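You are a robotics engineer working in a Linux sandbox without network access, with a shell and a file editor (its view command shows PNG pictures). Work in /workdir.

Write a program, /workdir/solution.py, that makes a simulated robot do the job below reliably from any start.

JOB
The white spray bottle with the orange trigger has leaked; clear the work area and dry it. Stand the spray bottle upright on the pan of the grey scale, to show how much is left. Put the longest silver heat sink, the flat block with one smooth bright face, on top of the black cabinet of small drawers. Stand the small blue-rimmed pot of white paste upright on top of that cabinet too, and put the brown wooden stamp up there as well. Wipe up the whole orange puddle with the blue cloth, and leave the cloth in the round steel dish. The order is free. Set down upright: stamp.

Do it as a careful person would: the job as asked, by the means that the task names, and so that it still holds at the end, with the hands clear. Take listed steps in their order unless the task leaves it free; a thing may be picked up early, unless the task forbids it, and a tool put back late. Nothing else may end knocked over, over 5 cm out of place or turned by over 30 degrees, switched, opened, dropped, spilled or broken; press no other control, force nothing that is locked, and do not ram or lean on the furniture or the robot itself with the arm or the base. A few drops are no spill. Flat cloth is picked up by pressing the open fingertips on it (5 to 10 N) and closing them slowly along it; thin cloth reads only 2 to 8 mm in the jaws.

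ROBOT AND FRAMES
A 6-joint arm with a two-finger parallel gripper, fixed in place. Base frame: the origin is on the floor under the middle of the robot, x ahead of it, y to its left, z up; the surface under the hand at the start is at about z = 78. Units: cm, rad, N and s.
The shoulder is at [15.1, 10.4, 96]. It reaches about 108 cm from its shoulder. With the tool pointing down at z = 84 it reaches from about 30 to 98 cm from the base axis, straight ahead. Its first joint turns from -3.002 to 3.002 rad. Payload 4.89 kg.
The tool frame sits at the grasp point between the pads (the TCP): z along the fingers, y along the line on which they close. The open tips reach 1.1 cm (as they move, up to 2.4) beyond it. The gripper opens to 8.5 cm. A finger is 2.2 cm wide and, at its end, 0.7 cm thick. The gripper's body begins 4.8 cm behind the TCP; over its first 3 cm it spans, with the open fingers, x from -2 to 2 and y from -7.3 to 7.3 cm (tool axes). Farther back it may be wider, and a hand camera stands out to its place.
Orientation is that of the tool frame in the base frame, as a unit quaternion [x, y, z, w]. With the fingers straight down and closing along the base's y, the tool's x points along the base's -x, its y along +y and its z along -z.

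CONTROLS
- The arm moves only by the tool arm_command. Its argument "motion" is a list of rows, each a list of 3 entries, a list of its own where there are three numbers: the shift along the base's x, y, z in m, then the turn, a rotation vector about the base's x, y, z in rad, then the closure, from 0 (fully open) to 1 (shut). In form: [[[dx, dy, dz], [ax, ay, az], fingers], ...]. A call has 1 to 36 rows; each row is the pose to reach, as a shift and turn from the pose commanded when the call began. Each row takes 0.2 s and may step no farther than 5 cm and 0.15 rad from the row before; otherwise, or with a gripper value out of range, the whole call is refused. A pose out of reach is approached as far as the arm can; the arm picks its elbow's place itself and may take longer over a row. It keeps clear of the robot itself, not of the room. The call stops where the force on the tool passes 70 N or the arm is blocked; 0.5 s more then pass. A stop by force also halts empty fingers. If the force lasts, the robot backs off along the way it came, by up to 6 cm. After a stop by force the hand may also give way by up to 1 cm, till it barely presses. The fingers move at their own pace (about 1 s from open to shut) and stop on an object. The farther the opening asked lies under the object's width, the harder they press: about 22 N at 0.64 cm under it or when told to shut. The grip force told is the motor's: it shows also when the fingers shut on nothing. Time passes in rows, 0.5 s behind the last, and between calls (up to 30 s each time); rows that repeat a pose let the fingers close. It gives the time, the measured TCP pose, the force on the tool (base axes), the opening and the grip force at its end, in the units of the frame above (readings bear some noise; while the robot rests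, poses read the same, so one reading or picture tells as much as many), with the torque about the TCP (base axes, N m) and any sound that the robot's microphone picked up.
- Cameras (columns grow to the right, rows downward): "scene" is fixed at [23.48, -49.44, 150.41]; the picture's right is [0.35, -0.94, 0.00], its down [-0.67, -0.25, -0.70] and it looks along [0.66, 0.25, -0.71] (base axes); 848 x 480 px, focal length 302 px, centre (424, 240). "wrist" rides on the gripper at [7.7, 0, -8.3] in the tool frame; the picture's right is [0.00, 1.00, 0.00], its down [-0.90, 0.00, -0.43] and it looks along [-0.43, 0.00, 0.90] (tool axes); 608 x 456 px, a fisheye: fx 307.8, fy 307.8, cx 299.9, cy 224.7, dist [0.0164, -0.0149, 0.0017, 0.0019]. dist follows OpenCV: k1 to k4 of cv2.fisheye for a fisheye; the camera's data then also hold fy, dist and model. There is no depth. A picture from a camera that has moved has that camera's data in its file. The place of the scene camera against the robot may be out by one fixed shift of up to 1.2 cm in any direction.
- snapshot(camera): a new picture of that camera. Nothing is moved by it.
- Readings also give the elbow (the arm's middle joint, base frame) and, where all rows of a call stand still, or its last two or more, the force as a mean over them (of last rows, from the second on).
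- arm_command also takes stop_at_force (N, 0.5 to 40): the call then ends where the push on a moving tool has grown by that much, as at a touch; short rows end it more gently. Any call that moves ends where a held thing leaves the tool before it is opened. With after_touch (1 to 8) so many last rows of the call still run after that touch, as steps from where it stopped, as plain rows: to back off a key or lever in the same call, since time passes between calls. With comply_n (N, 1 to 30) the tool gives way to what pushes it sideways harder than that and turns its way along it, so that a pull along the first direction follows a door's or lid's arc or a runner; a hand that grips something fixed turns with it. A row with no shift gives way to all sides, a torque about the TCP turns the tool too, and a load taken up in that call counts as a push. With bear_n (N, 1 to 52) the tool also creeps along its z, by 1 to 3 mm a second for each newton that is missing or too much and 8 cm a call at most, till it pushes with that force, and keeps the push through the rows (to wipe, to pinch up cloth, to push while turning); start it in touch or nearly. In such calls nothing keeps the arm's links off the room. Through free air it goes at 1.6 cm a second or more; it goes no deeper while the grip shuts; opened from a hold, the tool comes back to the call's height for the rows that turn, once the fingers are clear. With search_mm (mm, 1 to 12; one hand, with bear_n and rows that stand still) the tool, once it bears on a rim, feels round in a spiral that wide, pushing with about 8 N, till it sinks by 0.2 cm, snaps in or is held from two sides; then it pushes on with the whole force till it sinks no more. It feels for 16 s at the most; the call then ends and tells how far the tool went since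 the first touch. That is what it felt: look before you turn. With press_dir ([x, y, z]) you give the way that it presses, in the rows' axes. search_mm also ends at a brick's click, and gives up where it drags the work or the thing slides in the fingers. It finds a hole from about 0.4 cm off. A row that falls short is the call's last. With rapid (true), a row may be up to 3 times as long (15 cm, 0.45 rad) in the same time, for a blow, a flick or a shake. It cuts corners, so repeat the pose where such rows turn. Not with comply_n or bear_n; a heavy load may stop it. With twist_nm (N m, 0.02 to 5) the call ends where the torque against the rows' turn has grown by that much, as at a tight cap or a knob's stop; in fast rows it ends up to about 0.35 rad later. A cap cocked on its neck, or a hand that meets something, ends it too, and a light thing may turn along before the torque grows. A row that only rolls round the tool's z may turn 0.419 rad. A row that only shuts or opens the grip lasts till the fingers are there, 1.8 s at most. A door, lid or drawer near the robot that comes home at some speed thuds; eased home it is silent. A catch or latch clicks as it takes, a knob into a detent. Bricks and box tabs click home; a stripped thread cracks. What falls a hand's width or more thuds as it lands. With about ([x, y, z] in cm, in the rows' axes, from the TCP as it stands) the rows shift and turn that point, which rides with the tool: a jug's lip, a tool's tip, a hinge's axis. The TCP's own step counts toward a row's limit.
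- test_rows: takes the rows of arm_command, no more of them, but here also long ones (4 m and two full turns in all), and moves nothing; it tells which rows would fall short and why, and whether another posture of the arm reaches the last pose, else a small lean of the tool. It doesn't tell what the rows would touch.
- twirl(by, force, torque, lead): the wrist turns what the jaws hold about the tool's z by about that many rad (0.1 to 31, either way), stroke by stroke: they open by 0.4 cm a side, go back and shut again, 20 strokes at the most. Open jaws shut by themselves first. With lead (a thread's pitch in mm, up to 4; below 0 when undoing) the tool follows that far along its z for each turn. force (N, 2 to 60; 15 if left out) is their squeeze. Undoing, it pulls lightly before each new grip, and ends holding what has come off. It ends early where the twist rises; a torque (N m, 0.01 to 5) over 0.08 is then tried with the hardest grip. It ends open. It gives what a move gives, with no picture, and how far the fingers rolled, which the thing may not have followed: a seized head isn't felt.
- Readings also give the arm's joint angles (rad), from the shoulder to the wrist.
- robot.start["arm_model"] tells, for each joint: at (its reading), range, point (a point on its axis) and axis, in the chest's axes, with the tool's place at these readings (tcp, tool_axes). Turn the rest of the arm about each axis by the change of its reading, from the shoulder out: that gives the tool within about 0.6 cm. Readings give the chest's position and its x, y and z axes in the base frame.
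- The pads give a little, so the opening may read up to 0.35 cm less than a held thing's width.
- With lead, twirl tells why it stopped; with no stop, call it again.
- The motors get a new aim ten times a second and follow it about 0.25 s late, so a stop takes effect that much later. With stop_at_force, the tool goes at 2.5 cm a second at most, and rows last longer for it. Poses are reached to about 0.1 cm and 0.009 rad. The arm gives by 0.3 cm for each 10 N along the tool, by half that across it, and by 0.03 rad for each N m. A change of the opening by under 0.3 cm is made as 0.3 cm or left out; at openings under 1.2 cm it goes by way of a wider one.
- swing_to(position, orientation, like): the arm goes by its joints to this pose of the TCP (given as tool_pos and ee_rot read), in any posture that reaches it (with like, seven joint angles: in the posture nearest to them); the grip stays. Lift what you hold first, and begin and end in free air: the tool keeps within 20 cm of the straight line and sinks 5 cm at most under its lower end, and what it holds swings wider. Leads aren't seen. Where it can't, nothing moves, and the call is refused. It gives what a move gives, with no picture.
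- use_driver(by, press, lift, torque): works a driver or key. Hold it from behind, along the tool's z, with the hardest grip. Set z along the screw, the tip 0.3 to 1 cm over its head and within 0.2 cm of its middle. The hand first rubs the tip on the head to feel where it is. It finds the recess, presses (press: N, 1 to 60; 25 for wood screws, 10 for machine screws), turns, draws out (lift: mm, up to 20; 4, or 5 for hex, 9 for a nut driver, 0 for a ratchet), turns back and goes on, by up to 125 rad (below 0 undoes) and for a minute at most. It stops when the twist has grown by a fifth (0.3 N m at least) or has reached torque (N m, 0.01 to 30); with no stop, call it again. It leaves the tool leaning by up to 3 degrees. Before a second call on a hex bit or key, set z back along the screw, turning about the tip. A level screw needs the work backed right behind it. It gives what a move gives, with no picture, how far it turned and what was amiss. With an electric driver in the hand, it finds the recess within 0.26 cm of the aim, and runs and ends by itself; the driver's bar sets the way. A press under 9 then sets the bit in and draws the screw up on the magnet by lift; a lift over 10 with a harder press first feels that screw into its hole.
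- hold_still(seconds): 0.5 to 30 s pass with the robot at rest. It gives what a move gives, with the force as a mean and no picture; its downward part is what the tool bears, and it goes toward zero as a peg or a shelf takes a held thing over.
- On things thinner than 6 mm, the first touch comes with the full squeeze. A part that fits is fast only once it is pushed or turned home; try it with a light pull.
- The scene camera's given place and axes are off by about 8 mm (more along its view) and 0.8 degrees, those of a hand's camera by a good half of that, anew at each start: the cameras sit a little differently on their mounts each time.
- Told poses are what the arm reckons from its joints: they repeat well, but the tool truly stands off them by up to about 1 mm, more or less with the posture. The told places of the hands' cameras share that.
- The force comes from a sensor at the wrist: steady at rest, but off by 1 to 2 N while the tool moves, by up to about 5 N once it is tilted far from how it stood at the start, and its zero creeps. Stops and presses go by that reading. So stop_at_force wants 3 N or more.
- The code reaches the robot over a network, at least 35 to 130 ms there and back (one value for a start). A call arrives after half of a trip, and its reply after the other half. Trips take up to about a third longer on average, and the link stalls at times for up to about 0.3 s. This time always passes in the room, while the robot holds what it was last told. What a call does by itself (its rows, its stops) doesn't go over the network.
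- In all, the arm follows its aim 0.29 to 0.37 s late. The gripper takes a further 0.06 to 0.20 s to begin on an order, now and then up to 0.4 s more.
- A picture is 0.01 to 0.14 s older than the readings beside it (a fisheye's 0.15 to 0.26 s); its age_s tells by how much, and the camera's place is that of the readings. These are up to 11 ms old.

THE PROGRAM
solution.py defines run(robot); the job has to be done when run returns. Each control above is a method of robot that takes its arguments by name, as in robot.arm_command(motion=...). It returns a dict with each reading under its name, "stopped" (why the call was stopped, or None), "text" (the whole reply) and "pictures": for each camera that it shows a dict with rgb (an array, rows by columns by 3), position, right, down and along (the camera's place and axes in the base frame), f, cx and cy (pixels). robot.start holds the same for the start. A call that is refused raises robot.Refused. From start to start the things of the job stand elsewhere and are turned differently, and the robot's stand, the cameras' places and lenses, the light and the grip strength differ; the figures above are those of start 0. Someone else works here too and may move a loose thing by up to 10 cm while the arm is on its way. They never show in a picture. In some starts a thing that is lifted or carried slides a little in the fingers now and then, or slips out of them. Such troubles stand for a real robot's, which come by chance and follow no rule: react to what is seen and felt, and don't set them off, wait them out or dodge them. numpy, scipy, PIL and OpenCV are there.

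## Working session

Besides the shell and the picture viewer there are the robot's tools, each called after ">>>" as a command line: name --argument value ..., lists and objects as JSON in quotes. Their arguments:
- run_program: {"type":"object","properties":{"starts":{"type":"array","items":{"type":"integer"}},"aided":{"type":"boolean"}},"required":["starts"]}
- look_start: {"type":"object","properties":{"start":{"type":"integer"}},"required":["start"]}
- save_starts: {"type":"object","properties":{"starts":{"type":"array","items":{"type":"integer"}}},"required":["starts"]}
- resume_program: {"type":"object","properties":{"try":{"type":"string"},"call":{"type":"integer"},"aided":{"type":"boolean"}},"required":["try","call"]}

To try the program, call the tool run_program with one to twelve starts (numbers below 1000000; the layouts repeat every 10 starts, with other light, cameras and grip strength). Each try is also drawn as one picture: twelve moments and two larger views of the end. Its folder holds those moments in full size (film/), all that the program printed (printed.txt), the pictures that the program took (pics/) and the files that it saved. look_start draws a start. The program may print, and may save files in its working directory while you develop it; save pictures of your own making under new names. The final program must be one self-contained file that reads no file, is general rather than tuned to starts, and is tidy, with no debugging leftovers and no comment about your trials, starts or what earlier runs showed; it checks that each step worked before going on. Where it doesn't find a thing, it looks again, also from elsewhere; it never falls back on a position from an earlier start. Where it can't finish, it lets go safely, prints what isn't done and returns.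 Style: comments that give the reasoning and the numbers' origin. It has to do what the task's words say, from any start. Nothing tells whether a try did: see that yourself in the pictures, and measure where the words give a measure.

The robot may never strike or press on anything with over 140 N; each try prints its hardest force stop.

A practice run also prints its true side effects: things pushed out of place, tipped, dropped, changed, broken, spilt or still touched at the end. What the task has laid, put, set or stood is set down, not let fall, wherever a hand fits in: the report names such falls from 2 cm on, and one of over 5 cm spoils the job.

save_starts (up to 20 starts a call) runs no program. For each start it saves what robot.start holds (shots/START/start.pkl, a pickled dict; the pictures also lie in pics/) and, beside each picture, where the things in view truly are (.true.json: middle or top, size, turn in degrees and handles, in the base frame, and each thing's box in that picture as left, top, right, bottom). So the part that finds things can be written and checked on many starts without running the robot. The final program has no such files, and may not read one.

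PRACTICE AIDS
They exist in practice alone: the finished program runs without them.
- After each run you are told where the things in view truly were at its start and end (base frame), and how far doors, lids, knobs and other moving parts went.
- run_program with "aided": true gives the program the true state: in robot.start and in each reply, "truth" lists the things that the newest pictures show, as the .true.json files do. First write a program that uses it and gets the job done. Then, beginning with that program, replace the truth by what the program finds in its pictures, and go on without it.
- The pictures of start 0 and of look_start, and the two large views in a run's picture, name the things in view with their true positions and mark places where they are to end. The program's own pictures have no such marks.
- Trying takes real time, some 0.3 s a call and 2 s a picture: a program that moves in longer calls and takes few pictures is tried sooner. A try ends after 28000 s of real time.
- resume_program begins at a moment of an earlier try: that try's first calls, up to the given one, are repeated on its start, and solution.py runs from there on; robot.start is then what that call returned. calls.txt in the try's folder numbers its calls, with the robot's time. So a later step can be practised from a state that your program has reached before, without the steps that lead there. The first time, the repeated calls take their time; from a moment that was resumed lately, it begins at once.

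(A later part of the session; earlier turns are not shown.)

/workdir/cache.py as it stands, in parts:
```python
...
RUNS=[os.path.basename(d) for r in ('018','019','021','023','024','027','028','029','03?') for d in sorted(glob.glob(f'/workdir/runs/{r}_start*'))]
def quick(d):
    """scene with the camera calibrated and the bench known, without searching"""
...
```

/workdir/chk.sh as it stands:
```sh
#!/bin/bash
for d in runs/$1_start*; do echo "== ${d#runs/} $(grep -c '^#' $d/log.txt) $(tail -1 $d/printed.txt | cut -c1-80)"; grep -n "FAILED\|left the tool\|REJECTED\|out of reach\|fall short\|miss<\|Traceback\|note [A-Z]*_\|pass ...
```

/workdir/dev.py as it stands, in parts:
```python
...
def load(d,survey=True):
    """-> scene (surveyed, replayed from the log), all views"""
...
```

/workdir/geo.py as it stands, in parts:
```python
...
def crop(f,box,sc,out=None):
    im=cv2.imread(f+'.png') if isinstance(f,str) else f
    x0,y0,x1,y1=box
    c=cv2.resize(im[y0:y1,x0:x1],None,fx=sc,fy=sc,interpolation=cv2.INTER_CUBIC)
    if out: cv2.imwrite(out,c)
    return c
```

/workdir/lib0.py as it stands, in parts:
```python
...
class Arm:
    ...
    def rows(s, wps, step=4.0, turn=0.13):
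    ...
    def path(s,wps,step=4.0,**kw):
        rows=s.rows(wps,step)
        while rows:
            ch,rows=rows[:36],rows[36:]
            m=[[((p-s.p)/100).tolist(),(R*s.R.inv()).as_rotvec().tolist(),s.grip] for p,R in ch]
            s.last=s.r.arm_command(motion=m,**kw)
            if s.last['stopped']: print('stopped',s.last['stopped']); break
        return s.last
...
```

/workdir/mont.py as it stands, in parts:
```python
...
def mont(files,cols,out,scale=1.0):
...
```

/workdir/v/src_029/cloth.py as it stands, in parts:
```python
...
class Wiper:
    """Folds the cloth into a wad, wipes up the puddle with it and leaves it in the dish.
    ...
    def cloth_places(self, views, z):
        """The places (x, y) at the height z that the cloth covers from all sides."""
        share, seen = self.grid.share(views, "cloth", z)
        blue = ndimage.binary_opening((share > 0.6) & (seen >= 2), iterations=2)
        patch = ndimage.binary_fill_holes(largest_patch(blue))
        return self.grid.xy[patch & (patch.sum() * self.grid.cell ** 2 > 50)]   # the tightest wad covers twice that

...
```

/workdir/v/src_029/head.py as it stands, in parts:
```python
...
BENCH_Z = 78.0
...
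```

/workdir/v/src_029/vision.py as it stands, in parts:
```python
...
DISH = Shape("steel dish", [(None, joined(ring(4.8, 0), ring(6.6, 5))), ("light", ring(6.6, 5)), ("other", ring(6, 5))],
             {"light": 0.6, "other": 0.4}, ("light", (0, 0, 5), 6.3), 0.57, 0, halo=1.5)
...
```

>>> run_program --starts '[147,148,152,153,154,155,157,159,161]'

```text
start 147: the program ran to its end; ended at 526 s after 280 calls; force stops 0; side effects: none; picture: runs/030_start147/film.png
truly, at the start (base frame, cm): bench cleaner bottle middle [31.1, -19.6, 89.2], turned 58.0 degrees; parts scale pan top [61.8, -36.0, 79.8], turned -90.0 degrees; long heat sink middle [43.6, -22.1, 79.4], turned 168.0 degrees; small parts cabinet top top [84.0, 2.0, 108.0], turned -90.0 degrees; thermal paste pot middle [39.1, 14.4, 79.7], turned 7.0 degrees; rubber stamp middle [63.5, 34.5, 81.3], turned -90.0 degrees; microfibre cloth middle [38.1, 34.9, 78.3], its own corners [[21.6, 51.8, 78.3], [21.3, 19.5, 78.4], [53.6, 18.7, 78.3], [53.8, 51.0, 78.5]], 100% lying open; steel dish middle [33.7, -42.1, 80.5], turned -154.0 degrees
truly, at the end (base frame, cm): bench cleaner bottle middle [60.4, -36.1, 91.0], turned 0.0 degrees; parts scale pan top [61.8, -36.0, 79.8], turned -90.0 degrees; long heat sink middle [83.7, 2.1, 109.4], turned -180.0 degrees; small parts cabinet top top [84.0, 2.0, 108.0], turned -90.0 degrees; thermal paste pot middle [83.4, -10.9, 109.7], turned 25.0 degrees; rubber stamp middle [83.1, 15.2, 111.3], turned -84.0 degrees; microfibre cloth middle [34.0, -41.7, 81.8], its own corners [[38.1, -43.3, 78.8], [33.1, -46.5, 79.2], [33.4, -45.6, 78.7], [33.7, -39.5, 78.8]], 13% lying open; steel dish middle [33.7, -41.9, 80.5], turned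 -154.0 degrees; top third small parts cabinet drawer middle [83.5, -2.9, 102.8], slid to 0.0 (shut 0.0, open 12.5); top second small parts cabinet drawer middle [83.5, 6.8, 102.8], slid to 0.0 (shut 0.0, open 12.5); top right small parts cabinet drawer middle [83.5, -12.6, 102.8], slid to 0.0 (shut 0.0, open 12.5); top left small parts cabinet drawer middle [83.5, 16.5, 102.8], slid to 0.0 (shut 0.0, open 12.5); second third small parts cabinet drawer middle [83.5, -2.9, 95.5], slid to 0.0 (shut 0.0, open 12.5); second second small parts cabinet drawer middle [83.5, 6.8, 95.5], slid to 0.0 (shut 0.0, open 12.5); second right small parts cabinet drawer middle [83.5, -12.6, 95.5], slid to 0.0 (shut 0.0, open 12.5); small heat sink middle [61.0, -3.5, 80.9], turned -98.0 degrees
truly, parts that move: bench cleaner bottle trigger turns from 0 (shut) to 20 (open) degrees: -0 at the start, -0 to -0 on the way, -0 at the end; desk fan vanes turns from 0 (shut) to 180 (open) degrees: 0 at the start, 0 to 0 on the way, 0 at the end; top left small parts cabinet drawer slides from 0 (shut) to 125 (open) mm: 0 at the start, 0 to 0 on the way, 0 at the end; top second small parts cabinet drawer slides from 0 (shut) to 125 (open) mm: 0 at the start, 0 to 0 on the way, 0 at the end; second left small parts cabinet drawer slides from 0 (shut) to 125 (open) mm: 0 at the start, 0 to 0 on the way, 0 at the end; second second small parts cabinet drawer slides from 0 (shut) to 125 (open) mm: 0 at the start, 0 to 0 on the way, 0 at the end; third left small parts cabinet drawer slides from 0 (shut) to 125 (open) mm: 0 at the start, 0 to 0 on the way, 0 at the end; top third small parts cabinet drawer slides from 0 (shut) to 125 (open) mm: 0 at the start, 0 to 0 on the way, 0 at the end
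The job is done.

start 148: the program ran to its end; ended at 454 s after 234 calls; force stops 0; side effects: none; picture: runs/030_start148/film.png
truly, at the start (base frame, cm): bench cleaner bottle middle [33.8, -23.0, 89.2], turned 120.0 degrees; parts scale pan top [66.8, -31.0, 79.8], turned -90.0 degrees; long heat sink middle [56.1, -17.6, 79.4], turned -8.0 degrees; small parts cabinet top top [89.0, 7.0, 108.0], turned -90.0 degrees; thermal paste pot middle [74.4, 3.7, 79.7], turned 13.0 degrees; rubber stamp middle [68.5, 39.5, 81.3], turned -90.0 degrees; microfibre cloth middle [43.1, 39.9, 78.3], its own corners [[26.6, 56.8, 78.3], [26.3, 24.5, 78.4], [58.6, 23.7, 78.3], [58.8, 56.0, 78.5]], 100% lying open; steel dish middle [37.9, -39.2, 80.5], turned -163.0 degrees
truly, at the end (base frame, cm): bench cleaner bottle middle [67.6, -31.3, 91.0], turned -180.0 degrees; parts scale pan top [66.8, -31.0, 79.8], turned -90.0 degrees; long heat sink middle [88.6, 7.0, 109.4], turned 1.0 degrees; small parts cabinet top top [89.0, 7.0, 108.0], turned -90.0 degrees; thermal paste pot middle [88.4, -6.0, 109.7], turned 28.0 degrees; rubber stamp middle [88.1, 20.0, 111.3], turned -107.0 degrees; microfibre cloth middle [38.0, -38.9, 82.1], its own corners [[36.9, -39.4, 78.6], [36.4, -44.1, 80.4], [38.1, -41.8, 78.8], [37.3, -30.1, 84.0]], 14% lying open; steel dish middle [37.9, -39.2, 80.5], turned -162.0 degrees; top third small parts cabinet drawer middle [88.5, 2.1, 102.8], slid to 0.0 (shut 0.0, open 12.5); top right small parts cabinet drawer middle [88.5, -7.6, 102.8], slid to 0.0 (shut 0.0, open 12.5); top second small parts cabinet drawer middle [88.5, 11.8, 102.8], slid to 0.0 (shut 0.0, open 12.5); bench cleaner bottle trigger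 middle [70.6, -31.2, 97.8], turned to -0.0 degrees (shut 0.0, open 20.0); second third small parts cabinet drawer middle [88.5, 2.1, 95.5], slid to 0.0 (shut 0.0, open 12.5); small heat sink middle [66.0, 1.5, 80.9], turned -98.0 degrees; second right small parts cabinet drawer middle [88.5, -7.6, 95.5], slid to 0.0 (shut 0.0, open 12.5); small heat sink middle [67.5, -5.0, 80.9], turned -84.0 degrees
truly, parts that move: bench cleaner bottle trigger turns from 0 (shut) to 20 (open) degrees: -0 at the start, -0 to -0 on the way, -0 at the end; top left small parts cabinet drawer slides from 0 (shut) to 125 (open) mm: 0 at the start, 0 to 0 on the way, 0 at the end; desk fan vanes turns from 0 (shut) to 180 (open) degrees: 0 at the start, 0 to 0 on the way, 0 at the end; top second small parts cabinet drawer slides from 0 (shut) to 125 (open) mm: 0 at the start, 0 to 0 on the way, 0 at the end; second left small parts cabinet drawer slides from 0 (shut) to 125 (open) mm: 0 at the start, 0 to 0 on the way, 0 at the end; second second small parts cabinet drawer slides from 0 (shut) to 125 (open) mm: 0 at the start, 0 to 0 on the way, 0 at the end; top third small parts cabinet drawer slides from 0 (shut) to 125 (open) mm: 0 at the start, 0 to 0 on the way, 0 at the end; third left small parts cabinet drawer slides from 0 (shut) to 125 (open) mm: 0 at the start, 0 to 0 on the way, 0 at the end
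The job is done.

start 152: the program ran to its end; ended at 522 s after 278 calls; force stops 0; side effects: none; picture: runs/030_start152/film.png
truly, at the start (base frame, cm): bench cleaner bottle middle [31.4, -16.7, 89.2], turned -46.0 degrees; parts scale pan top [61.8, -36.0, 79.8], turned -90.0 degrees; long heat sink middle [48.4, -17.3, 79.4], turned 163.0 degrees; small parts cabinet top top [84.0, 2.0, 108.0], turned -90.0 degrees; thermal paste pot middle [65.0, 20.6, 79.7], turned -136.0 degrees; rubber stamp middle [63.5, 34.5, 81.3], turned -90.0 degrees; microfibre cloth middle [38.1, 34.9, 78.3], its own corners [[21.6, 51.8, 78.3], [21.3, 19.5, 78.4], [53.6, 18.7, 78.3], [53.8, 51.0, 78.5]], 100% lying open; steel dish middle [31.6, -39.0, 80.5], turned -86.0 degrees
truly, at the end (base frame, cm): bench cleaner bottle middle [60.4, -36.1, 91.0], turned 0.0 degrees; parts scale pan top [61.8, -36.0, 79.8], turned -90.0 degrees; long heat sink middle [83.6, 2.2, 109.4], turned -180.0 degrees; small parts cabinet top top [84.0, 2.0, 108.0], turned -90.0 degrees; thermal paste pot middle [83.2, -10.8, 109.7], turned -136.0 degrees; rubber stamp middle [83.1, 15.3, 111.3], turned -89.0 degrees; microfibre cloth middle [31.9, -38.9, 82.0], its own corners [[28.6, -40.8, 78.7], [31.7, -41.8, 78.6], [34.5, -40.5, 79.1], [34.5, -40.6, 78.6]], 13% lying open; steel dish middle [31.6, -39.0, 80.5], turned -86.0 degrees; top third small parts cabinet drawer middle [83.5, -2.9, 102.8], slid to 0.0 (shut 0.0, open 12.5); top second small parts cabinet drawer middle [83.5, 6.8, 102.8], slid to 0.0 (shut 0.0, open 12.5); top right small parts cabinet drawer middle [83.5, -12.6, 102.8], slid to 0.0 (shut 0.0, open 12.5); top left small parts cabinet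 drawer middle [83.5, 16.5, 102.8], slid to 0.0 (shut 0.0, open 12.5); second third small parts cabinet drawer middle [83.5, -2.9, 95.5], slid to 0.0 (shut 0.0, open 12.5); second second small parts cabinet drawer middle [83.5, 6.8, 95.5], slid to 0.0 (shut 0.0, open 12.5); second right small parts cabinet drawer middle [83.5, -12.6, 95.5], slid to 0.0 (shut 0.0, open 12.5); small heat sink middle [61.0, -3.5, 80.9], turned -98.0 degrees
truly, parts that move: bench cleaner bottle trigger turns from 0 (shut) to 20 (open) degrees: -0 at the start, -0 to -0 on the way, -0 at the end; desk fan vanes turns from 0 (shut) to 180 (open) degrees: 0 at the start, 0 to 0 on the way, 0 at the end; top left small parts cabinet drawer slides from 0 (shut) to 125 (open) mm: 0 at the start, 0 to 0 on the way, 0 at the end; top second small parts cabinet drawer slides from 0 (shut) to 125 (open) mm: 0 at the start, 0 to 0 on the way, 0 at the end; second left small parts cabinet drawer slides from 0 (shut) to 125 (open) mm: 0 at the start, 0 to 0 on the way, 0 at the end; second second small parts cabinet drawer slides from 0 (shut) to 125 (open) mm: 0 at the start, 0 to 0 on the way, 0 at the end; third left small parts cabinet drawer slides from 0 (shut) to 125 (open) mm: 0 at the start, 0 to 0 on the way, 0 at the end; top third small parts cabinet drawer slides from 0 (shut) to 125 (open) mm: 0 at the start, 0 to 0 on the way, 0 at the end
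The job is done.

start 153: the program ran to its end; ended at 535 s after 277 calls; force stops 0; side effects: none; picture: runs/030_start153/film.png
truly, at the start (base frame, cm): bench cleaner bottle middle [42.8, -23.4, 89.2], turned 37.0 degrees; parts scale pan top [71.8, -41.0, 79.8], turned -90.0 degrees; long heat sink middle [41.0, -9.5, 79.4], turned 102.0 degrees; small parts cabinet top top [94.0, -3.0, 108.0], turned -90.0 degrees; thermal paste pot middle [82.5, 9.4, 79.7], turned -92.0 degrees; rubber stamp middle [73.5, 29.5, 81.3], turned -90.0 degrees; microfibre cloth middle [48.1, 29.9, 78.3], its own corners [[31.6, 46.9, 78.3], [31.3, 14.5, 78.4], [63.6, 13.7, 78.3], [63.8, 46.0, 78.5]], 100% lying open; steel dish middle [42.5, -46.9, 80.5], turned -170.0 degrees; bench cleaner bottle trigger middle [40.4, -25.2, 96.0], turned to -0.0 degrees (shut 0.0, open 20.0)
truly, at the end (base frame, cm): bench cleaner bottle middle [70.6, -40.9, 91.0], turned 0.0 degrees; parts scale pan top [71.8, -41.0, 79.8], turned -90.0 degrees; long heat sink middle [93.7, -2.9, 109.4], turned -180.0 degrees; small parts cabinet top top [94.0, -3.0, 108.0], turned -90.0 degrees; thermal paste pot middle [93.3, -15.9, 109.7], turned -89.0 degrees; rubber stamp middle [93.1, 10.1, 111.3], turned -107.0 degrees; microfibre cloth middle [43.0, -45.4, 81.7], its own corners [[40.5, -48.4, 78.7], [42.1, -49.6, 79.1], [41.8, -46.6, 79.4], [44.7, -40.3, 78.8]], 15% lying open; steel dish middle [42.5, -46.9, 80.5], turned -170.0 degrees; top second small parts cabinet drawer middle [93.5, 1.8, 102.8], slid to 0.0 (shut 0.0, open 12.5); top third small parts cabinet drawer middle [93.5, -7.9, 102.8], slid to 0.0 (shut 0.0, open 12.5); top left small parts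 cabinet drawer middle [93.5, 11.5, 102.8], slid to 0.0 (shut 0.0, open 12.5)
truly, parts that move: bench cleaner bottle trigger turns from 0 (shut) to 20 (open) degrees: -0 at the start, -0 to -0 on the way, -0 at the end; desk fan vanes turns from 0 (shut) to 180 (open) degrees: 0 at the start, 0 to 0 on the way, 0 at the end; top left small parts cabinet drawer slides from 0 (shut) to 125 (open) mm: 0 at the start, 0 to 0 on the way, 0 at the end; second left small parts cabinet drawer slides from 0 (shut) to 125 (open) mm: 0 at the start, 0 to 0 on the way, 0 at the end; top second small parts cabinet drawer slides from 0 (shut) to 125 (open) mm: 0 at the start, 0 to 0 on the way, 0 at the end; top third small parts cabinet drawer slides from 0 (shut) to 125 (open) mm: 0 at the start, 0 to 0 on the way, 0 at the end; top right small parts cabinet drawer slides from 0 (shut) to 125 (open) mm: 0 at the start, 0 to 0 on the way, 0 at the end; second second small parts cabinet drawer slides from 0 (shut) to 125 (open) mm: 0 at the start, 0 to 0 on the way, 0 at the end
The job is done.

start 154: the program ran to its end; ended at 462 s after 234 calls; force stops 0; side effects: none; picture: runs/030_start154/film.png
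truly, at the start (base frame, cm): bench cleaner bottle middle [46.0, -17.8, 89.2], turned 80.0 degrees; parts scale pan top [71.8, -36.0, 79.8], turned -90.0 degrees; long heat sink middle [37.0, -13.2, 79.4], turned -97.0 degrees; small parts cabinet top top [94.0, 2.0, 108.0], turned -90.0 degrees; thermal paste pot middle [76.5, 16.9, 79.7], turned -55.0 degrees; rubber stamp middle [73.5, 34.5, 81.3], turned -90.0 degrees; microfibre cloth middle [48.1, 34.9, 78.3], its own corners [[31.6, 51.9, 78.3], [31.3, 19.5, 78.4], [63.6, 18.7, 78.3], [63.8, 51.0, 78.5]], 100% lying open; steel dish middle [45.0, -33.7, 80.5], turned -116.0 degrees; bench cleaner bottle trigger middle [45.4, -20.9, 96.0], turned to -0.0 degrees (shut 0.0, open 20.0)
truly, at the end (base frame, cm): bench cleaner bottle middle [70.4, -35.9, 91.0], turned 0.0 degrees; parts scale pan top [71.8, -36.0, 79.8], turned -90.0 degrees; long heat sink middle [93.5, 2.0, 109.4], turned -179.0 degrees; small parts cabinet top top [94.0, 2.0, 108.0], turned -90.0 degrees; thermal paste pot middle [93.2, -10.9, 109.7], turned -53.0 degrees; rubber stamp middle [92.8, 15.0, 111.3], turned -107.0 degrees; microfibre cloth middle [44.8, -33.0, 81.5], its own corners [[41.3, -31.7, 78.6], [39.9, -34.0, 79.7], [41.1, -32.4, 78.7], [42.7, -32.2, 78.6]], 10% lying open; steel dish middle [44.7, -33.0, 80.5], turned -119.0 degrees; top third small parts cabinet drawer middle [93.5, -2.9, 102.8], slid to 0.0 (shut 0.0, open 12.5); top second small parts cabinet drawer middle [93.5, 6.8, 102.8], slid to 0.0 (shut 0.0, open 12.5)
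truly, parts that move: bench cleaner bottle trigger turns from 0 (shut) to 20 (open) degrees: -0 at the start, -0 to -0 on the way, -0 at the end; desk fan vanes turns from 0 (shut) to 180 (open) degrees: 0 at the start, 0 to 0 on the way, 0 at the end; top left small parts cabinet drawer slides from 0 (shut) to 125 (open) mm: 0 at the start, 0 to 0 on the way, 0 at the end; top second small parts cabinet drawer slides from 0 (shut) to 125 (open) mm: 0 at the start, 0 to 0 on the way, 0 at the end; second left small parts cabinet drawer slides from 0 (shut) to 125 (open) mm: 0 at the start, 0 to 0 on the way, 0 at the end; top third small parts cabinet drawer slides from 0 (shut) to 125 (open) mm: 0 at the start, 0 to 0 on the way, 0 at the end; top right small parts cabinet drawer slides from 0 (shut) to 125 (open) mm: 0 at the start, 0 to 0 on the way, 0 at the end; second third small parts cabinet drawer slides from 0 (shut) to 125 (open) mm: 0 at the start, 0 to 0 on the way, 0 at the end
The job is done.

start 155: the program ran to its end; ended at 460 s after 234 calls; force stops 0; side effects: none; picture: runs/030_start155/film.png
truly, at the start (base frame, cm): bench cleaner bottle middle [40.9, -24.2, 89.2], turned -3.0 degrees; parts scale pan top [71.8, -41.0, 79.8], turned -90.0 degrees; long heat sink middle [59.9, -19.3, 79.4], turned -94.0 degrees; small parts cabinet top top [94.0, -3.0, 108.0], turned -90.0 degrees; thermal paste pot middle [72.9, 20.3, 79.7], turned 104.0 degrees; rubber stamp middle [73.5, 29.5, 81.3], turned -90.0 degrees; microfibre cloth middle [48.1, 29.9, 78.3], its own corners [[31.6, 46.8, 78.3], [31.3, 14.5, 78.4], [63.6, 13.7, 78.3], [63.8, 45.9, 78.5]], 100% lying open; steel dish middle [48.0, -44.4, 80.5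], turned -24.0 degrees
truly, at the end (base frame, cm): bench cleaner bottle middle [70.4, -41.2, 91.0], turned 0.0 degrees; parts scale pan top [71.8, -41.0, 79.8], turned -90.0 degrees; long heat sink middle [93.7, -2.7, 109.4], turned -180.0 degrees; thermal paste pot middle [93.2, -15.7, 109.7], turned 60.0 degrees; rubber stamp middle [93.2, 10.3, 111.3], turned -104.0 degrees; microfibre cloth middle [47.4, -44.3, 81.9], its own corners [[45.1, -45.7, 78.7], [48.0, -46.8, 78.7], [48.9, -44.9, 78.7], [45.4, -43.7, 81.4]], 12% lying open; steel dish middle [48.0, -44.4, 80.5], turned -24.0 degrees; top second small parts cabinet drawer middle [93.5, 1.8, 102.8], slid to 0.0 (shut 0.0, open 12.5); top third small parts cabinet drawer middle [93.5, -7.9, 102.8], slid to 0.0 (shut 0.0, open 12.5); top left small parts cabinet drawer middle [93.5, 11.5, 102.8], slid to 0.0 (shut 0.0, open 12.5)
truly, parts that move: bench cleaner bottle trigger turns from 0 (shut) to 20 (open) degrees: -0 at the start, -0 to -0 on the way, -0 at the end; desk fan vanes turns from 0 (shut) to 180 (open) degrees: 0 at the start, 0 to 0 on the way, 0 at the end; top left small parts cabinet drawer slides from 0 (shut) to 125 (open) mm: 0 at the start, 0 to 0 on the way, 0 at the end; second left small parts cabinet drawer slides from 0 (shut) to 125 (open) mm: 0 at the start, 0 to 0 on the way, 0 at the end; top second small parts cabinet drawer slides from 0 (shut) to 125 (open) mm: 0 at the start, 0 to 0 on the way, 0 at the end; top third small parts cabinet drawer slides from 0 (shut) to 125 (open) mm: 0 at the start, 0 to 0 on the way, 0 at the end; top right small parts cabinet drawer slides from 0 (shut) to 125 (open) mm: 0 at the start, 0 to 0 on the way, 0 at the end; second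 second small parts cabinet drawer slides from 0 (shut) to 125 (open) mm: 0 at the start, 0 to 0 on the way, 0 at the end
The job is done.

start 157: the program ran to its end; ended at 521 s after 279 calls; force stops 0; side effects: none; picture: runs/030_start157/film.png
truly, at the start (base frame, cm): bench cleaner bottle middle [31.1, -19.6, 89.2], turned 58.0 degrees; parts scale pan top [61.8, -36.0, 79.8], turned -90.0 degrees; long heat sink middle [43.6, -22.1, 79.4], turned 168.0 degrees; small parts cabinet top top [84.0, 2.0, 108.0], turned -90.0 degrees; thermal paste pot middle [39.1, 14.4, 79.7], turned 7.0 degrees; rubber stamp middle [63.5, 34.5, 81.3], turned -90.0 degrees; microfibre cloth middle [38.1, 34.9, 78.3], its own corners [[21.6, 51.8, 78.3], [21.3, 19.5, 78.4], [53.6, 18.7, 78.3], [53.8, 51.0, 78.5]], 100% lying open; steel dish middle [33.7, -42.1, 80.5], turned -154.0 degrees
truly, at the end (base frame, cm): bench cleaner bottle middle [60.7, -36.3, 91.0], turned 0.0 degrees; parts scale pan top [61.8, -36.0, 79.8], turned -90.0 degrees; long heat sink middle [83.6, 2.0, 109.4], turned -180.0 degrees; small parts cabinet top top [84.0, 2.0, 108.0], turned -90.0 degrees; thermal paste pot middle [83.2, -10.9, 109.7], turned 22.0 degrees; rubber stamp middle [83.0, 15.1, 111.3], turned -105.0 degrees; microfibre cloth middle [33.5, -42.0, 81.8], its own corners [[32.4, -41.9, 78.7], [31.9, -46.4, 79.5], [32.0, -43.2, 78.6], [34.9, -41.6, 78.7]], 12% lying open; steel dish middle [33.7, -42.1, 80.5], turned -154.0 degrees; top third small parts cabinet drawer middle [83.5, -2.9, 102.8], slid to 0.0 (shut 0.0, open 12.5); top second small parts cabinet drawer middle [83.5, 6.8, 102.8], slid to 0.0 (shut 0.0, open 12.5); top right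 small parts cabinet drawer middle [83.5, -12.6, 102.8], slid to 0.0 (shut 0.0, open 12.5); top left small parts cabinet drawer middle [83.5, 16.5, 102.8], slid to 0.0 (shut 0.0, open 12.5); second third small parts cabinet drawer middle [83.5, -2.9, 95.5], slid to 0.0 (shut 0.0, open 12.5); second second small parts cabinet drawer middle [83.5, 6.8, 95.5], slid to 0.0 (shut 0.0, open 12.5); second right small parts cabinet drawer middle [83.5, -12.6, 95.5], slid to 0.0 (shut 0.0, open 12.5); small heat sink middle [61.0, -3.5, 80.9], turned -98.0 degrees
truly, parts that move: bench cleaner bottle trigger turns from 0 (shut) to 20 (open) degrees: -0 at the start, -0 to -0 on the way, -0 at the end; desk fan vanes turns from 0 (shut) to 180 (open) degrees: 0 at the start, 0 to 0 on the way, 0 at the end; top left small parts cabinet drawer slides from 0 (shut) to 125 (open) mm: 0 at the start, 0 to 0 on the way, 0 at the end; top second small parts cabinet drawer slides from 0 (shut) to 125 (open) mm: 0 at the start, 0 to 0 on the way, 0 at the end; second left small parts cabinet drawer slides from 0 (shut) to 125 (open) mm: 0 at the start, 0 to 0 on the way, 0 at the end; second second small parts cabinet drawer slides from 0 (shut) to 125 (open) mm: 0 at the start, 0 to 0 on the way, 0 at the end; third left small parts cabinet drawer slides from 0 (shut) to 125 (open) mm: 0 at the start, 0 to 0 on the way, 0 at the end; top third small parts cabinet drawer slides from 0 (shut) to 125 (open) mm: 0 at the start, 0 to 0 on the way, 0 at the end
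The job is done.

start 159: the program ran to its end; ended at 530 s after 278 calls; force stops 0; side effects: none; picture: runs/030_start159/film.png
truly, at the start (base frame, cm): bench cleaner bottle middle [45.7, -16.0, 89.2], turned -21.0 degrees; parts scale pan top [71.8, -36.0, 79.8], turned -90.0 degrees; long heat sink middle [60.4, -15.0, 79.4], turned 34.0 degrees; small parts cabinet top top [94.0, 2.0, 108.0], turned -90.0 degrees; thermal paste pot middle [78.4, 8.1, 79.7], turned -148.0 degrees; rubber stamp middle [73.5, 34.5, 81.3], turned -90.0 degrees; microfibre cloth middle [48.1, 34.9, 78.3], its own corners [[31.6, 51.9, 78.3], [31.3, 19.5, 78.4], [63.6, 18.7, 78.3], [63.8, 51.0, 78.5]], 100% lying open; steel dish middle [45.8, -43.5, 80.5], turned 123.0 degrees; bench cleaner bottle trigger middle [42.8, -14.9, 96.0], turned to -0.0 degrees (shut 0.0, open 20.0)
truly, at the end (base frame, cm): bench cleaner bottle middle [70.2, -36.0, 91.0], turned 0.0 degrees; parts scale pan top [71.8, -36.0, 79.8], turned -90.0 degrees; long heat sink middle [93.7, 2.1, 109.4], turned 0.0 degrees; small parts cabinet top top [94.0, 2.0, 108.0], turned -90.0 degrees; thermal paste pot middle [93.4, -11.0, 109.7], turned -118.0 degrees; rubber stamp middle [93.2, 15.0, 111.3], turned -104.0 degrees; microfibre cloth middle [46.1, -42.3, 81.5], its own corners [[44.3, -41.8, 78.6], [45.0, -45.3, 78.7], [47.7, -45.6, 78.6], [46.1, -35.7, 78.3]], 15% lying open; steel dish middle [45.8, -43.5, 80.5], turned 123.0 degrees; top third small parts cabinet drawer middle [93.5, -2.9, 102.8], slid to 0.0 (shut 0.0, open 12.5); top second small parts cabinet drawer middle [93.5, 6.8, 102.8], slid to 0.0 (shut 0.0, open 12.5)
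truly, parts that move: bench cleaner bottle trigger turns from 0 (shut) to 20 (open) degrees: -0 at the start, -0 to -0 on the way, -0 at the end; desk fan vanes turns from 0 (shut) to 180 (open) degrees: 0 at the start, 0 to 0 on the way, 0 at the end; top left small parts cabinet drawer slides from 0 (shut) to 125 (open) mm: 0 at the start, 0 to 0 on the way, 0 at the end; top second small parts cabinet drawer slides from 0 (shut) to 125 (open) mm: 0 at the start, 0 to 0 on the way, 0 at the end; second left small parts cabinet drawer slides from 0 (shut) to 125 (open) mm: 0 at the start, 0 to 0 on the way, 0 at the end; top third small parts cabinet drawer slides from 0 (shut) to 125 (open) mm: 0 at the start, 0 to 0 on the way, 0 at the end; top right small parts cabinet drawer slides from 0 (shut) to 125 (open) mm: 0 at the start, 0 to 0 on the way, 0 at the end; second third small parts cabinet drawer slides from 0 (shut) to 125 (open) mm: 0 at the start, 0 to 0 on the way, 0 at the end
The job is done.

start 161: the program ran to its end; ended at 455 s after 234 calls; force stops 0; side effects: none; picture: runs/030_start161/film.png
truly, at the start (base frame, cm): bench cleaner bottle middle [41.5, -11.3, 89.2], turned -64.0 degrees; parts scale pan top [71.8, -36.0, 79.8], turned -90.0 degrees; long heat sink middle [53.5, -12.8, 79.4], turned 131.0 degrees; small parts cabinet top top [94.0, 2.0, 108.0], turned -90.0 degrees; thermal paste pot middle [82.4, 18.0, 79.7], turned -169.0 degrees; rubber stamp middle [73.5, 34.5, 81.3], turned -90.0 degrees; microfibre cloth middle [48.1, 34.9, 78.3], its own corners [[31.6, 51.9, 78.3], [31.3, 19.5, 78.4], [63.6, 18.7, 78.3], [63.8, 51.0, 78.5]], 100% lying open; steel dish middle [39.6, -42.0, 80.5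], turned 101.0 degrees; bench cleaner bottle trigger middle [40.2, -8.6, 96.0], turned to -0.0 degrees (shut 0.0, open 20.0)
truly, at the end (base frame, cm): bench cleaner bottle middle [70.3, -36.1, 91.0], turned 0.0 degrees; parts scale pan top [71.8, -36.0, 79.8], turned -90.0 degrees; long heat sink middle [93.6, 2.3, 109.4], turned -180.0 degrees; small parts cabinet top top [94.0, 2.0, 108.0], turned -90.0 degrees; thermal paste pot middle [93.2, -10.7, 109.7], turned -169.0 degrees; rubber stamp middle [93.1, 15.3, 111.3], turned -107.0 degrees; microfibre cloth middle [39.4, -40.8, 81.7], its own corners [[34.9, -42.2, 78.7], [38.1, -42.1, 78.6], [38.5, -43.0, 79.9], [36.6, -33.9, 78.3]], 14% lying open; steel dish middle [39.6, -42.0, 80.5], turned 101.0 degrees; top third small parts cabinet drawer middle [93.5, -2.9, 102.8], slid to 0.0 (shut 0.0, open 12.5); top second small parts cabinet drawer middle [93.5, 6.8, 102.8], slid to 0.0 (shut 0.0, open 12.5)
truly, parts that move: bench cleaner bottle trigger turns from 0 (shut) to 20 (open) degrees: -0 at the start, -0 to -0 on the way, -0 at the end; desk fan vanes turns from 0 (shut) to 180 (open) degrees: 0 at the start, 0 to 0 on the way, 0 at the end; top left small parts cabinet drawer slides from 0 (shut) to 125 (open) mm: 0 at the start, 0 to 0 on the way, 0 at the end; top second small parts cabinet drawer slides from 0 (shut) to 125 (open) mm: 0 at the start, 0 to 0 on the way, 0 at the end; second left small parts cabinet drawer slides from 0 (shut) to 125 (open) mm: 0 at the start, 0 to 0 on the way, 0 at the end; top third small parts cabinet drawer slides from 0 (shut) to 125 (open) mm: 0 at the start, 0 to 0 on the way, 0 at the end; top right small parts cabinet drawer slides from 0 (shut)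 to 125 (open) mm: 0 at the start, 0 to 0 on the way, 0 at the end; second third small parts cabinet drawer slides from 0 (shut) to 125 (open) mm: 0 at the start, 0 to 0 on the way, 0 at the end
The job is done.
```

```bash
cd /workdir && ./chk.sh 030 && grep -h "in_dish" runs/030_start{148,153,159,161}/log.txt && cat > t50.py <<'EOF'
from cache import *
ims=[]
for d in [r for r in RUNS if r.startswith(sys.argv[1])]:
    sc,V=quick(d); p=sc.things[DISH.name].p
    for v in (V[len(V)-2],V[len(V)-1]):
        im=cv2.resize(crop(v,p+(0,0,4),80),(250,250),interpolation=cv2.INTER_CUBIC); cv2.putText(im,d[-3:],(4,22),0,0.7,(0,255,255),2); ims.append(im)
mont(ims,6,'v/a.png',1.0)
EOF
python3 t50.py 030
```

```text
== 030_start147 212 The job is done.
49:#51 89s travel<deliver [56.7, -23.6, 109.2] Fz -0.4 gap 0.0 STOP stopped in row 16: the held thing left the tool; the commanded
== 030_start148 179 The job is done.
== 030_start152 210 The job is done.
129:#124 219s miss<pick<deliver [44.7, -16.2, 89.0] Fz 0.2 gap 8.52   
== 030_start153 209 The job is done.
77:#76 131s pick<deliver [76.6, 9.5, 85.3] Fz -0.6 gap 3.07 STOP stopped in row 10: the held thing left the tool; the commanded po
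== 030_start154 179 The job is done.
== 030_start155 179 The job is done.
== 030_start157 211 The job is done.
48:#50 83s pick<deliver [31.3, -19.1, 104.7] Fz -0.5 gap 0.0 STOP stopped in row 6: the held thing left the tool; the commanded po
== 030_start159 210 The job is done.
78:#77 129s miss<pick<deliver [74.6, 8.1, 88.9] Fz 0.0 gap 8.51   
== 030_start161 179 The job is done.
  in_dish rim 0.45 [-0.3 -0.3  0. ] area 141.6875 outside 16.8125
  in_dish rim 0.48 [0. 0. 0.] area 131.625 outside 11.3125
  in_dish rim 0.63 [-0.2 -0.3  0. ] area 106.25 outside 9.625
  in_dish rim 0.66 [ 0.  -0.1  0. ] area 115.0 outside 12.0625
  in_dish rim 0.5 [-0.1 -0.4  0. ] area 119.1875 outside 8.125
  in_dish rim 0.52 [0.  0.1 0. ] area 126.625 outside 6.5
  in_dish rim 0.55 [-0.  -0.3  0. ] area 112.5625 outside 14.1875
  in_dish rim 0.58 [-0.1 -0.1  0. ] area 122.1875 outside 13.5625
```

View /workdir/v/a.png

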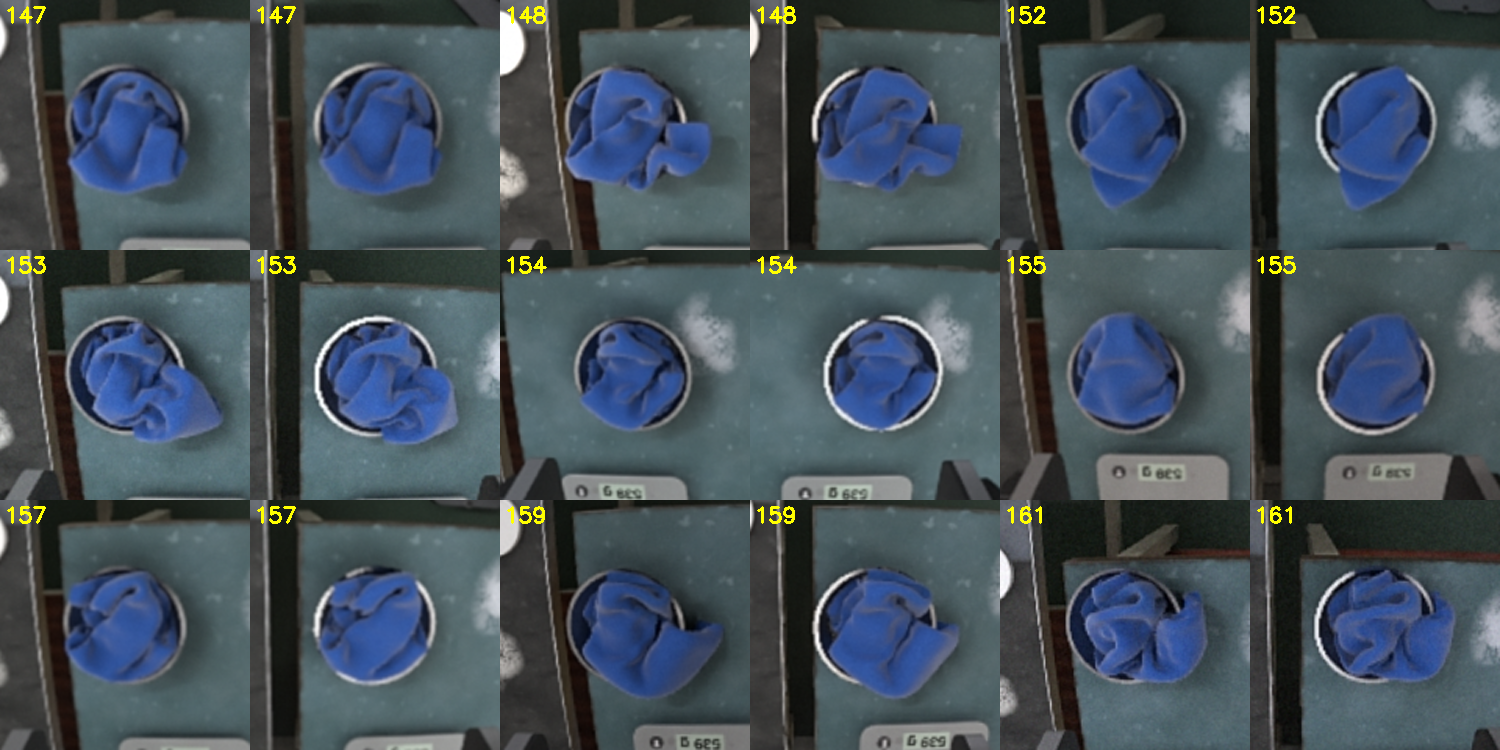

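```bash
cd /workdir && cat > t51.py <<'EOF'
from cache import *
acc=0;n=0;rows=[]
for d in [r for r in RUNS if r>'023' and os.path.exists(f'v/cache/{r}.pkl')]:
    sc,V=quick(d); w=Wiper(sc)
    if sc.log:
        ks=[k for k,r in enumerate(V.L['views']) if r['tag'].startswith('stow')]
        if not ks: continue
        k=[k for k,r in enumerate(V.L['views']) if k>ks[0] and 'find_cloth' in r['tag']]
        if not k: continue
        k=k[0]
    else: k=len(V)-2
    c=w.cloth_places(V[k:k+2],BENCH_Z+4)
    if not len(c): continue
    c=c-sc.things[DISH.name].p[:2]; o=c[np.linalg.norm(c,axis=1)>7.8]
    if len(o)>16*4: rows.append((round(math.degrees(math.atan2(*o.mean(0)[::-1]))),round(len(o)/16),d[-3:]))
    n+=1
print(n,sorted(rows))
EOF
python3 t51.py; sed -n 118,131p runs/030_start152/log.txt | cut -c1-150; sed -n 68,80p runs/030_start159/log.txt | cut -c1-150; grep -h "note SINK" runs/030_start152/log.txt | head -7;  grep -h "note POT" runs/030_start159/log.txt | head -7; cat src/exp8.py | head -40
```

```text
50 [(-58, 51, '148'), (-15, 9, '145'), (-12, 7, '112'), (-11, 6, '147'), (-10, 7, '111'), (-7, 6, '126'), (0, 25, '124'), (4, 7, '123'), (6, 7, '125'), (31, 12, '114'), (38, 4, '119'), (38, 6, '130'), (41, 7, '159'), (46, 21, '142'), (51, 26, '141'), (52, 6, '113'), (52, 8, '153'), (52, 15, '139'), (54, 13, '110'), (68, 12, '148'), (72, 10, '161'), (77, 12, '132'), (77, 15, '131'), (85, 13, '122'), (150, 29, '133')]
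#115 204s travel<pick<deliver [44.7, -16.2, 123.0] Fz 0.7 gap 8.52   
#117 view 29 pick<deliver
  confirm heat sink 0.99 
  note SINK [48.4, -17.3, 78.0] -17 0.99
#118 208s pick<deliver [44.6, -16.2, 89.0] Fz 0.5 gap 8.52   
#120 view 30 pick<deliver
  confirm heat sink 0.99 
  note SINK [48.5, -17.3, 78.0] -17 0.99
#121 213s pick<deliver [48.0, -17.1, 80.6] Fz 0.3 gap 8.52   
#122 215s grip<pick<deliver [48.0, -17.1, 80.6] Fz 0.4 gap 0.0   
#123 217s set_gap<pick<deliver [48.0, -17.1, 80.7] Fz 0.1 gap 8.52   
#124 219s miss<pick<deliver [44.7, -16.2, 89.0] Fz 0.2 gap 8.52   
#125 222s travel<look_over [41.9, -32.0, 123.0] Fz 0.4 gap 8.52   
#127 view 31 look_over
#70 view 19 pick<deliver
  confirm paste pot 0.86 
  note POT [78.4, 8.1, 78.0] 0 0.86
#71 117s pick<deliver [74.7, 8.1, 88.9] Fz 0.1 gap 8.51   
#73 view 20 pick<deliver
  confirm paste pot 0.83 
  note POT [78.4, 8.2, 78.0] 0 0.83
#74 123s pick<deliver [78.1, 8.2, 80.6] Fz 0.1 gap 8.51   
#75 125s grip<pick<deliver [78.0, 8.2, 80.6] Fz 1.3 gap 0.0   
#76 127s set_gap<pick<deliver [78.0, 8.2, 80.5] Fz -0.1 gap 8.51   
#77 129s miss<pick<deliver [74.6, 8.1, 88.9] Fz 0.0 gap 8.51   
#78 134s travel<look_over [42.0, -32.0, 123.0] Fz 0.2 gap 8.51   
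#80 view 21 look_over
  note SINK [48.3, -17.3, 78.0] -17 0.98
  note SINK [48.4, -17.3, 78.0] -17 0.99
  note SINK [48.4, -17.3, 78.0] -17 0.99
  note SINK [48.5, -17.3, 78.0] -17 0.99
  note SINK [49.0, -7.2, 78.0] -20 0.97
  note SINK [49.1, -7.3, 78.0] -20 0.98
  note SINK [49.1, -7.3, 78.0] -21 0.98
  note POT [78.2, 8.1, 78.0] 0 0.79
  note POT [78.3, 8.2, 78.0] 0 0.82
  note POT [78.4, 8.1, 78.0] 0 0.86
  note POT [78.4, 8.2, 78.0] 0 0.83
  note POT [69.0, 5.1, 78.0] 0 0.83
  note POT [69.0, 5.1, 78.0] 0 0.83
  note POT [69.0, 5.1, 78.0] 0 0.86
def overhang(self, views):
    dish = self.scene.things[DISH.name]
    rim = settled(dish._replace(shape=RIM), views)
    self.scene.things[DISH.name] = dish._replace(p=rim.p)
    share, seen = self.grid.share(views, "cloth", BENCH_Z + 5)
    out = largest_patch((share > 0.6) & (seen >= 2) & (abs(np.linalg.norm(self.grid.xy - rim.p[:2], axis=2) - 11.5) < 4))
    P('  rim', rim.p.round(1), round(rim.score, 2), 'flap', out.sum() / 16); print('rim', rim.p.round(1), round(rim.score, 2), 'flap', out.sum() / 16)
    return self.grid.xy[out]


def tuck(self, flap):
    arm, dish = self.arm, self.scene.things[DISH.name]
    x, y = flap.mean(0) - dish.p[:2]
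    heading = math.degrees(math.atan2(y, x))
    obstacles = Obstacles(self.scene, dish)
    paths = [[Pose(dish.p + turn_z(heading) @ offset, yaw) for offset in TUCK] for yaw in (heading - 180, heading, heading + 180)]
    path = cheapest((obstacles.crowding(path) + abs(path[0].yaw) / 200, path) for path in paths)
    print('heading', heading, 'yaw', path[0].yaw, [obstacles.crowding(path) for path in paths])
    arm.travel(path[0], CLOTH_HIGH)
    arm.move(path[1], step=0.5, stop_at_force=5)
    arm.grip()
    print('gap', arm.gap)
    self.scene.look()
    with contextlib.suppress(Lost):
        arm.move(*path[2:], step=1.5)
        self.scene.look()
        arm.move(path[-1].at_height(BENCH_Z + 3.5), step=0.5, stop_at_force=10)
    arm.set_gap(3.0)
    arm.move(arm.pose.at_height(BENCH_Z + 14), step=2)
    arm.set_gap(FULL_GAP)


TUCK = ((8.6, 0, 14), (8.6, 0, 4.6), (7.5, 0, 9), (4, 0, 11), (0, 0, 11))


def run(robot):
    print(list(robot.start), list(robot.start["pictures"]))
    robot.start["pictures"].setdefault("scene", dict(position=[6, -64, 150]))
    if "tool_pos" not in robot.start:
        robot.start.update({k: v for k, v in robot.hold_still(seconds=0.5).items() if k != "pictures"})
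```

```bash
cd /workdir && for s in 147 148 152 153 154 155 157 159 161; do echo -n "$s: "; grep -m1 "view.*stow" runs/030_start$s/log.txt | tr '\n' ' '; done; echo; grep -A12 -m1 "view.*stow" runs/030_start161/log.txt | cut -c1-110; sed -n 40,70p src/exp8.py; python3 - <<'EOF'
import pickle
for s in (147,148,152,153,154,155,157,159,161):
    L=pickle.load(open(f'/workdir/runs/030_start{s}/log.pkl','rb')); print(s,L['start']['pictures']['scene']['position'],end='; ')
EOF
```

```text
147: #222 view 53 stow 148: #176 view 40 stow 152: #220 view 53 stow 153: #219 view 53 stow 154: #176 view 40 stow 155: #176 view 40 stow 157: #221 view 53 stow 159: #220 view 53 stow 161: #176 view 40 stow 
#176 view 40 stow
  confirm steel dish 0.8 
  note DISH [39.8, -41.8, 78.0] 0 0.8
#177 342s travel<stow [43.8, -41.8, 100.0] Fz -0.7 gap 2.04   
#178 350s stow [38.8, -36.9, 94.4] Fz -0.5 gap 2.04   
#179 357s stow [38.3, -41.8, 87.0] Fz -0.3 gap 2.04   
#180 360s stow [38.4, -41.9, 83.4] Fz 3.2 gap 2.04 STOP stopped in row 11: the force on the tool changed by as
#181 362s set_gap<stow [38.4, -41.9, 83.4] Fz 0.0 gap 6.0   
#182 363s stow [38.3, -41.8, 92.3] Fz -0.6 gap 6.05   
#183 365s set_gap<stow [38.3, -41.8, 92.3] Fz -0.7 gap 8.52   
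#184 368s travel<look_at<find_cloth [30.8, -31.8, 123.0] Fz -0.5 gap 8.52   
#186 view 41 look_at<find_cloth
#187 371s travel<look_at<find_cloth [30.8, -51.9, 123.0] Fz -0.7 gap 8.52   
        robot.start.update({k: v for k, v in robot.hold_still(seconds=0.5).items() if k != "pictures"})
    arm = Arm(robot)
    scene = Scene(arm)
    scene.survey()
    w = Wiper(scene)
    def state(tag):
        cloth, views = w.find_cloth()
        flap = overhang(w, views)
        T = {t['name']: t for t in robot.snapshot(camera='wrist')['truth']}
        c, d = T['microfibre cloth'], T['steel dish']
        print('   ', tag, np.subtract(c['centre'], d['centre']).round(1), 'top', c['top_z'], d['centre'], 'box', (np.min(c['corners'], 0) - d['centre']).round(1), (np.max(c['corners'], 0) - d['centre']).round(1))
        if tag == 'first': print(c, d)
        return flap
    def tamp(yaw, gap, force=15, offset=(0, 0, 0)):
        floor = Pose(scene.things[DISH.name].p + offset, yaw)
        arm.travel(floor.shifted(z=14), BENCH_Z + 14)
        arm.set_gap(gap)
        arm.move(floor.shifted(z=3), step=0.5, stop_at_force=force)
        print('tamp to', arm.pose.p[2])
        arm.move(floor.shifted(z=14), step=2)
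        arm.set_gap(FULL_GAP)
    if DISH.name not in scene.things:
        scene.things[DISH.name] = Thing(DISH, w.place)
    state('first')
    tamp(0, 3); state('t0')
    tamp(-90, 5); state('t90')
    tamp(0, 6); state('t0w')
    tamp(0, 2, offset=(3, 0, 0)); flap = state('tflap')
    tuck(w, flap); state('tuck')
    tamp(-90, 5); state('t90')
    tamp(0, 5); state('t0')
147 [ 23.42 -49.58 150.31]; 148 [ 39.82 -63.39 150.45]; 152 [  5.99 -63.58 150.56]; 153 [ 22.67  48.76 150.25]; 154 [ 23.66 -63.89 134.96]; 155 [ 23.64  49.6  150.52]; 157 [ 21.66 -63.32 150.55]; 159 [  5.3  -63.32 150.53]; 161 [ 40.02  48.77 150.13]; 
```

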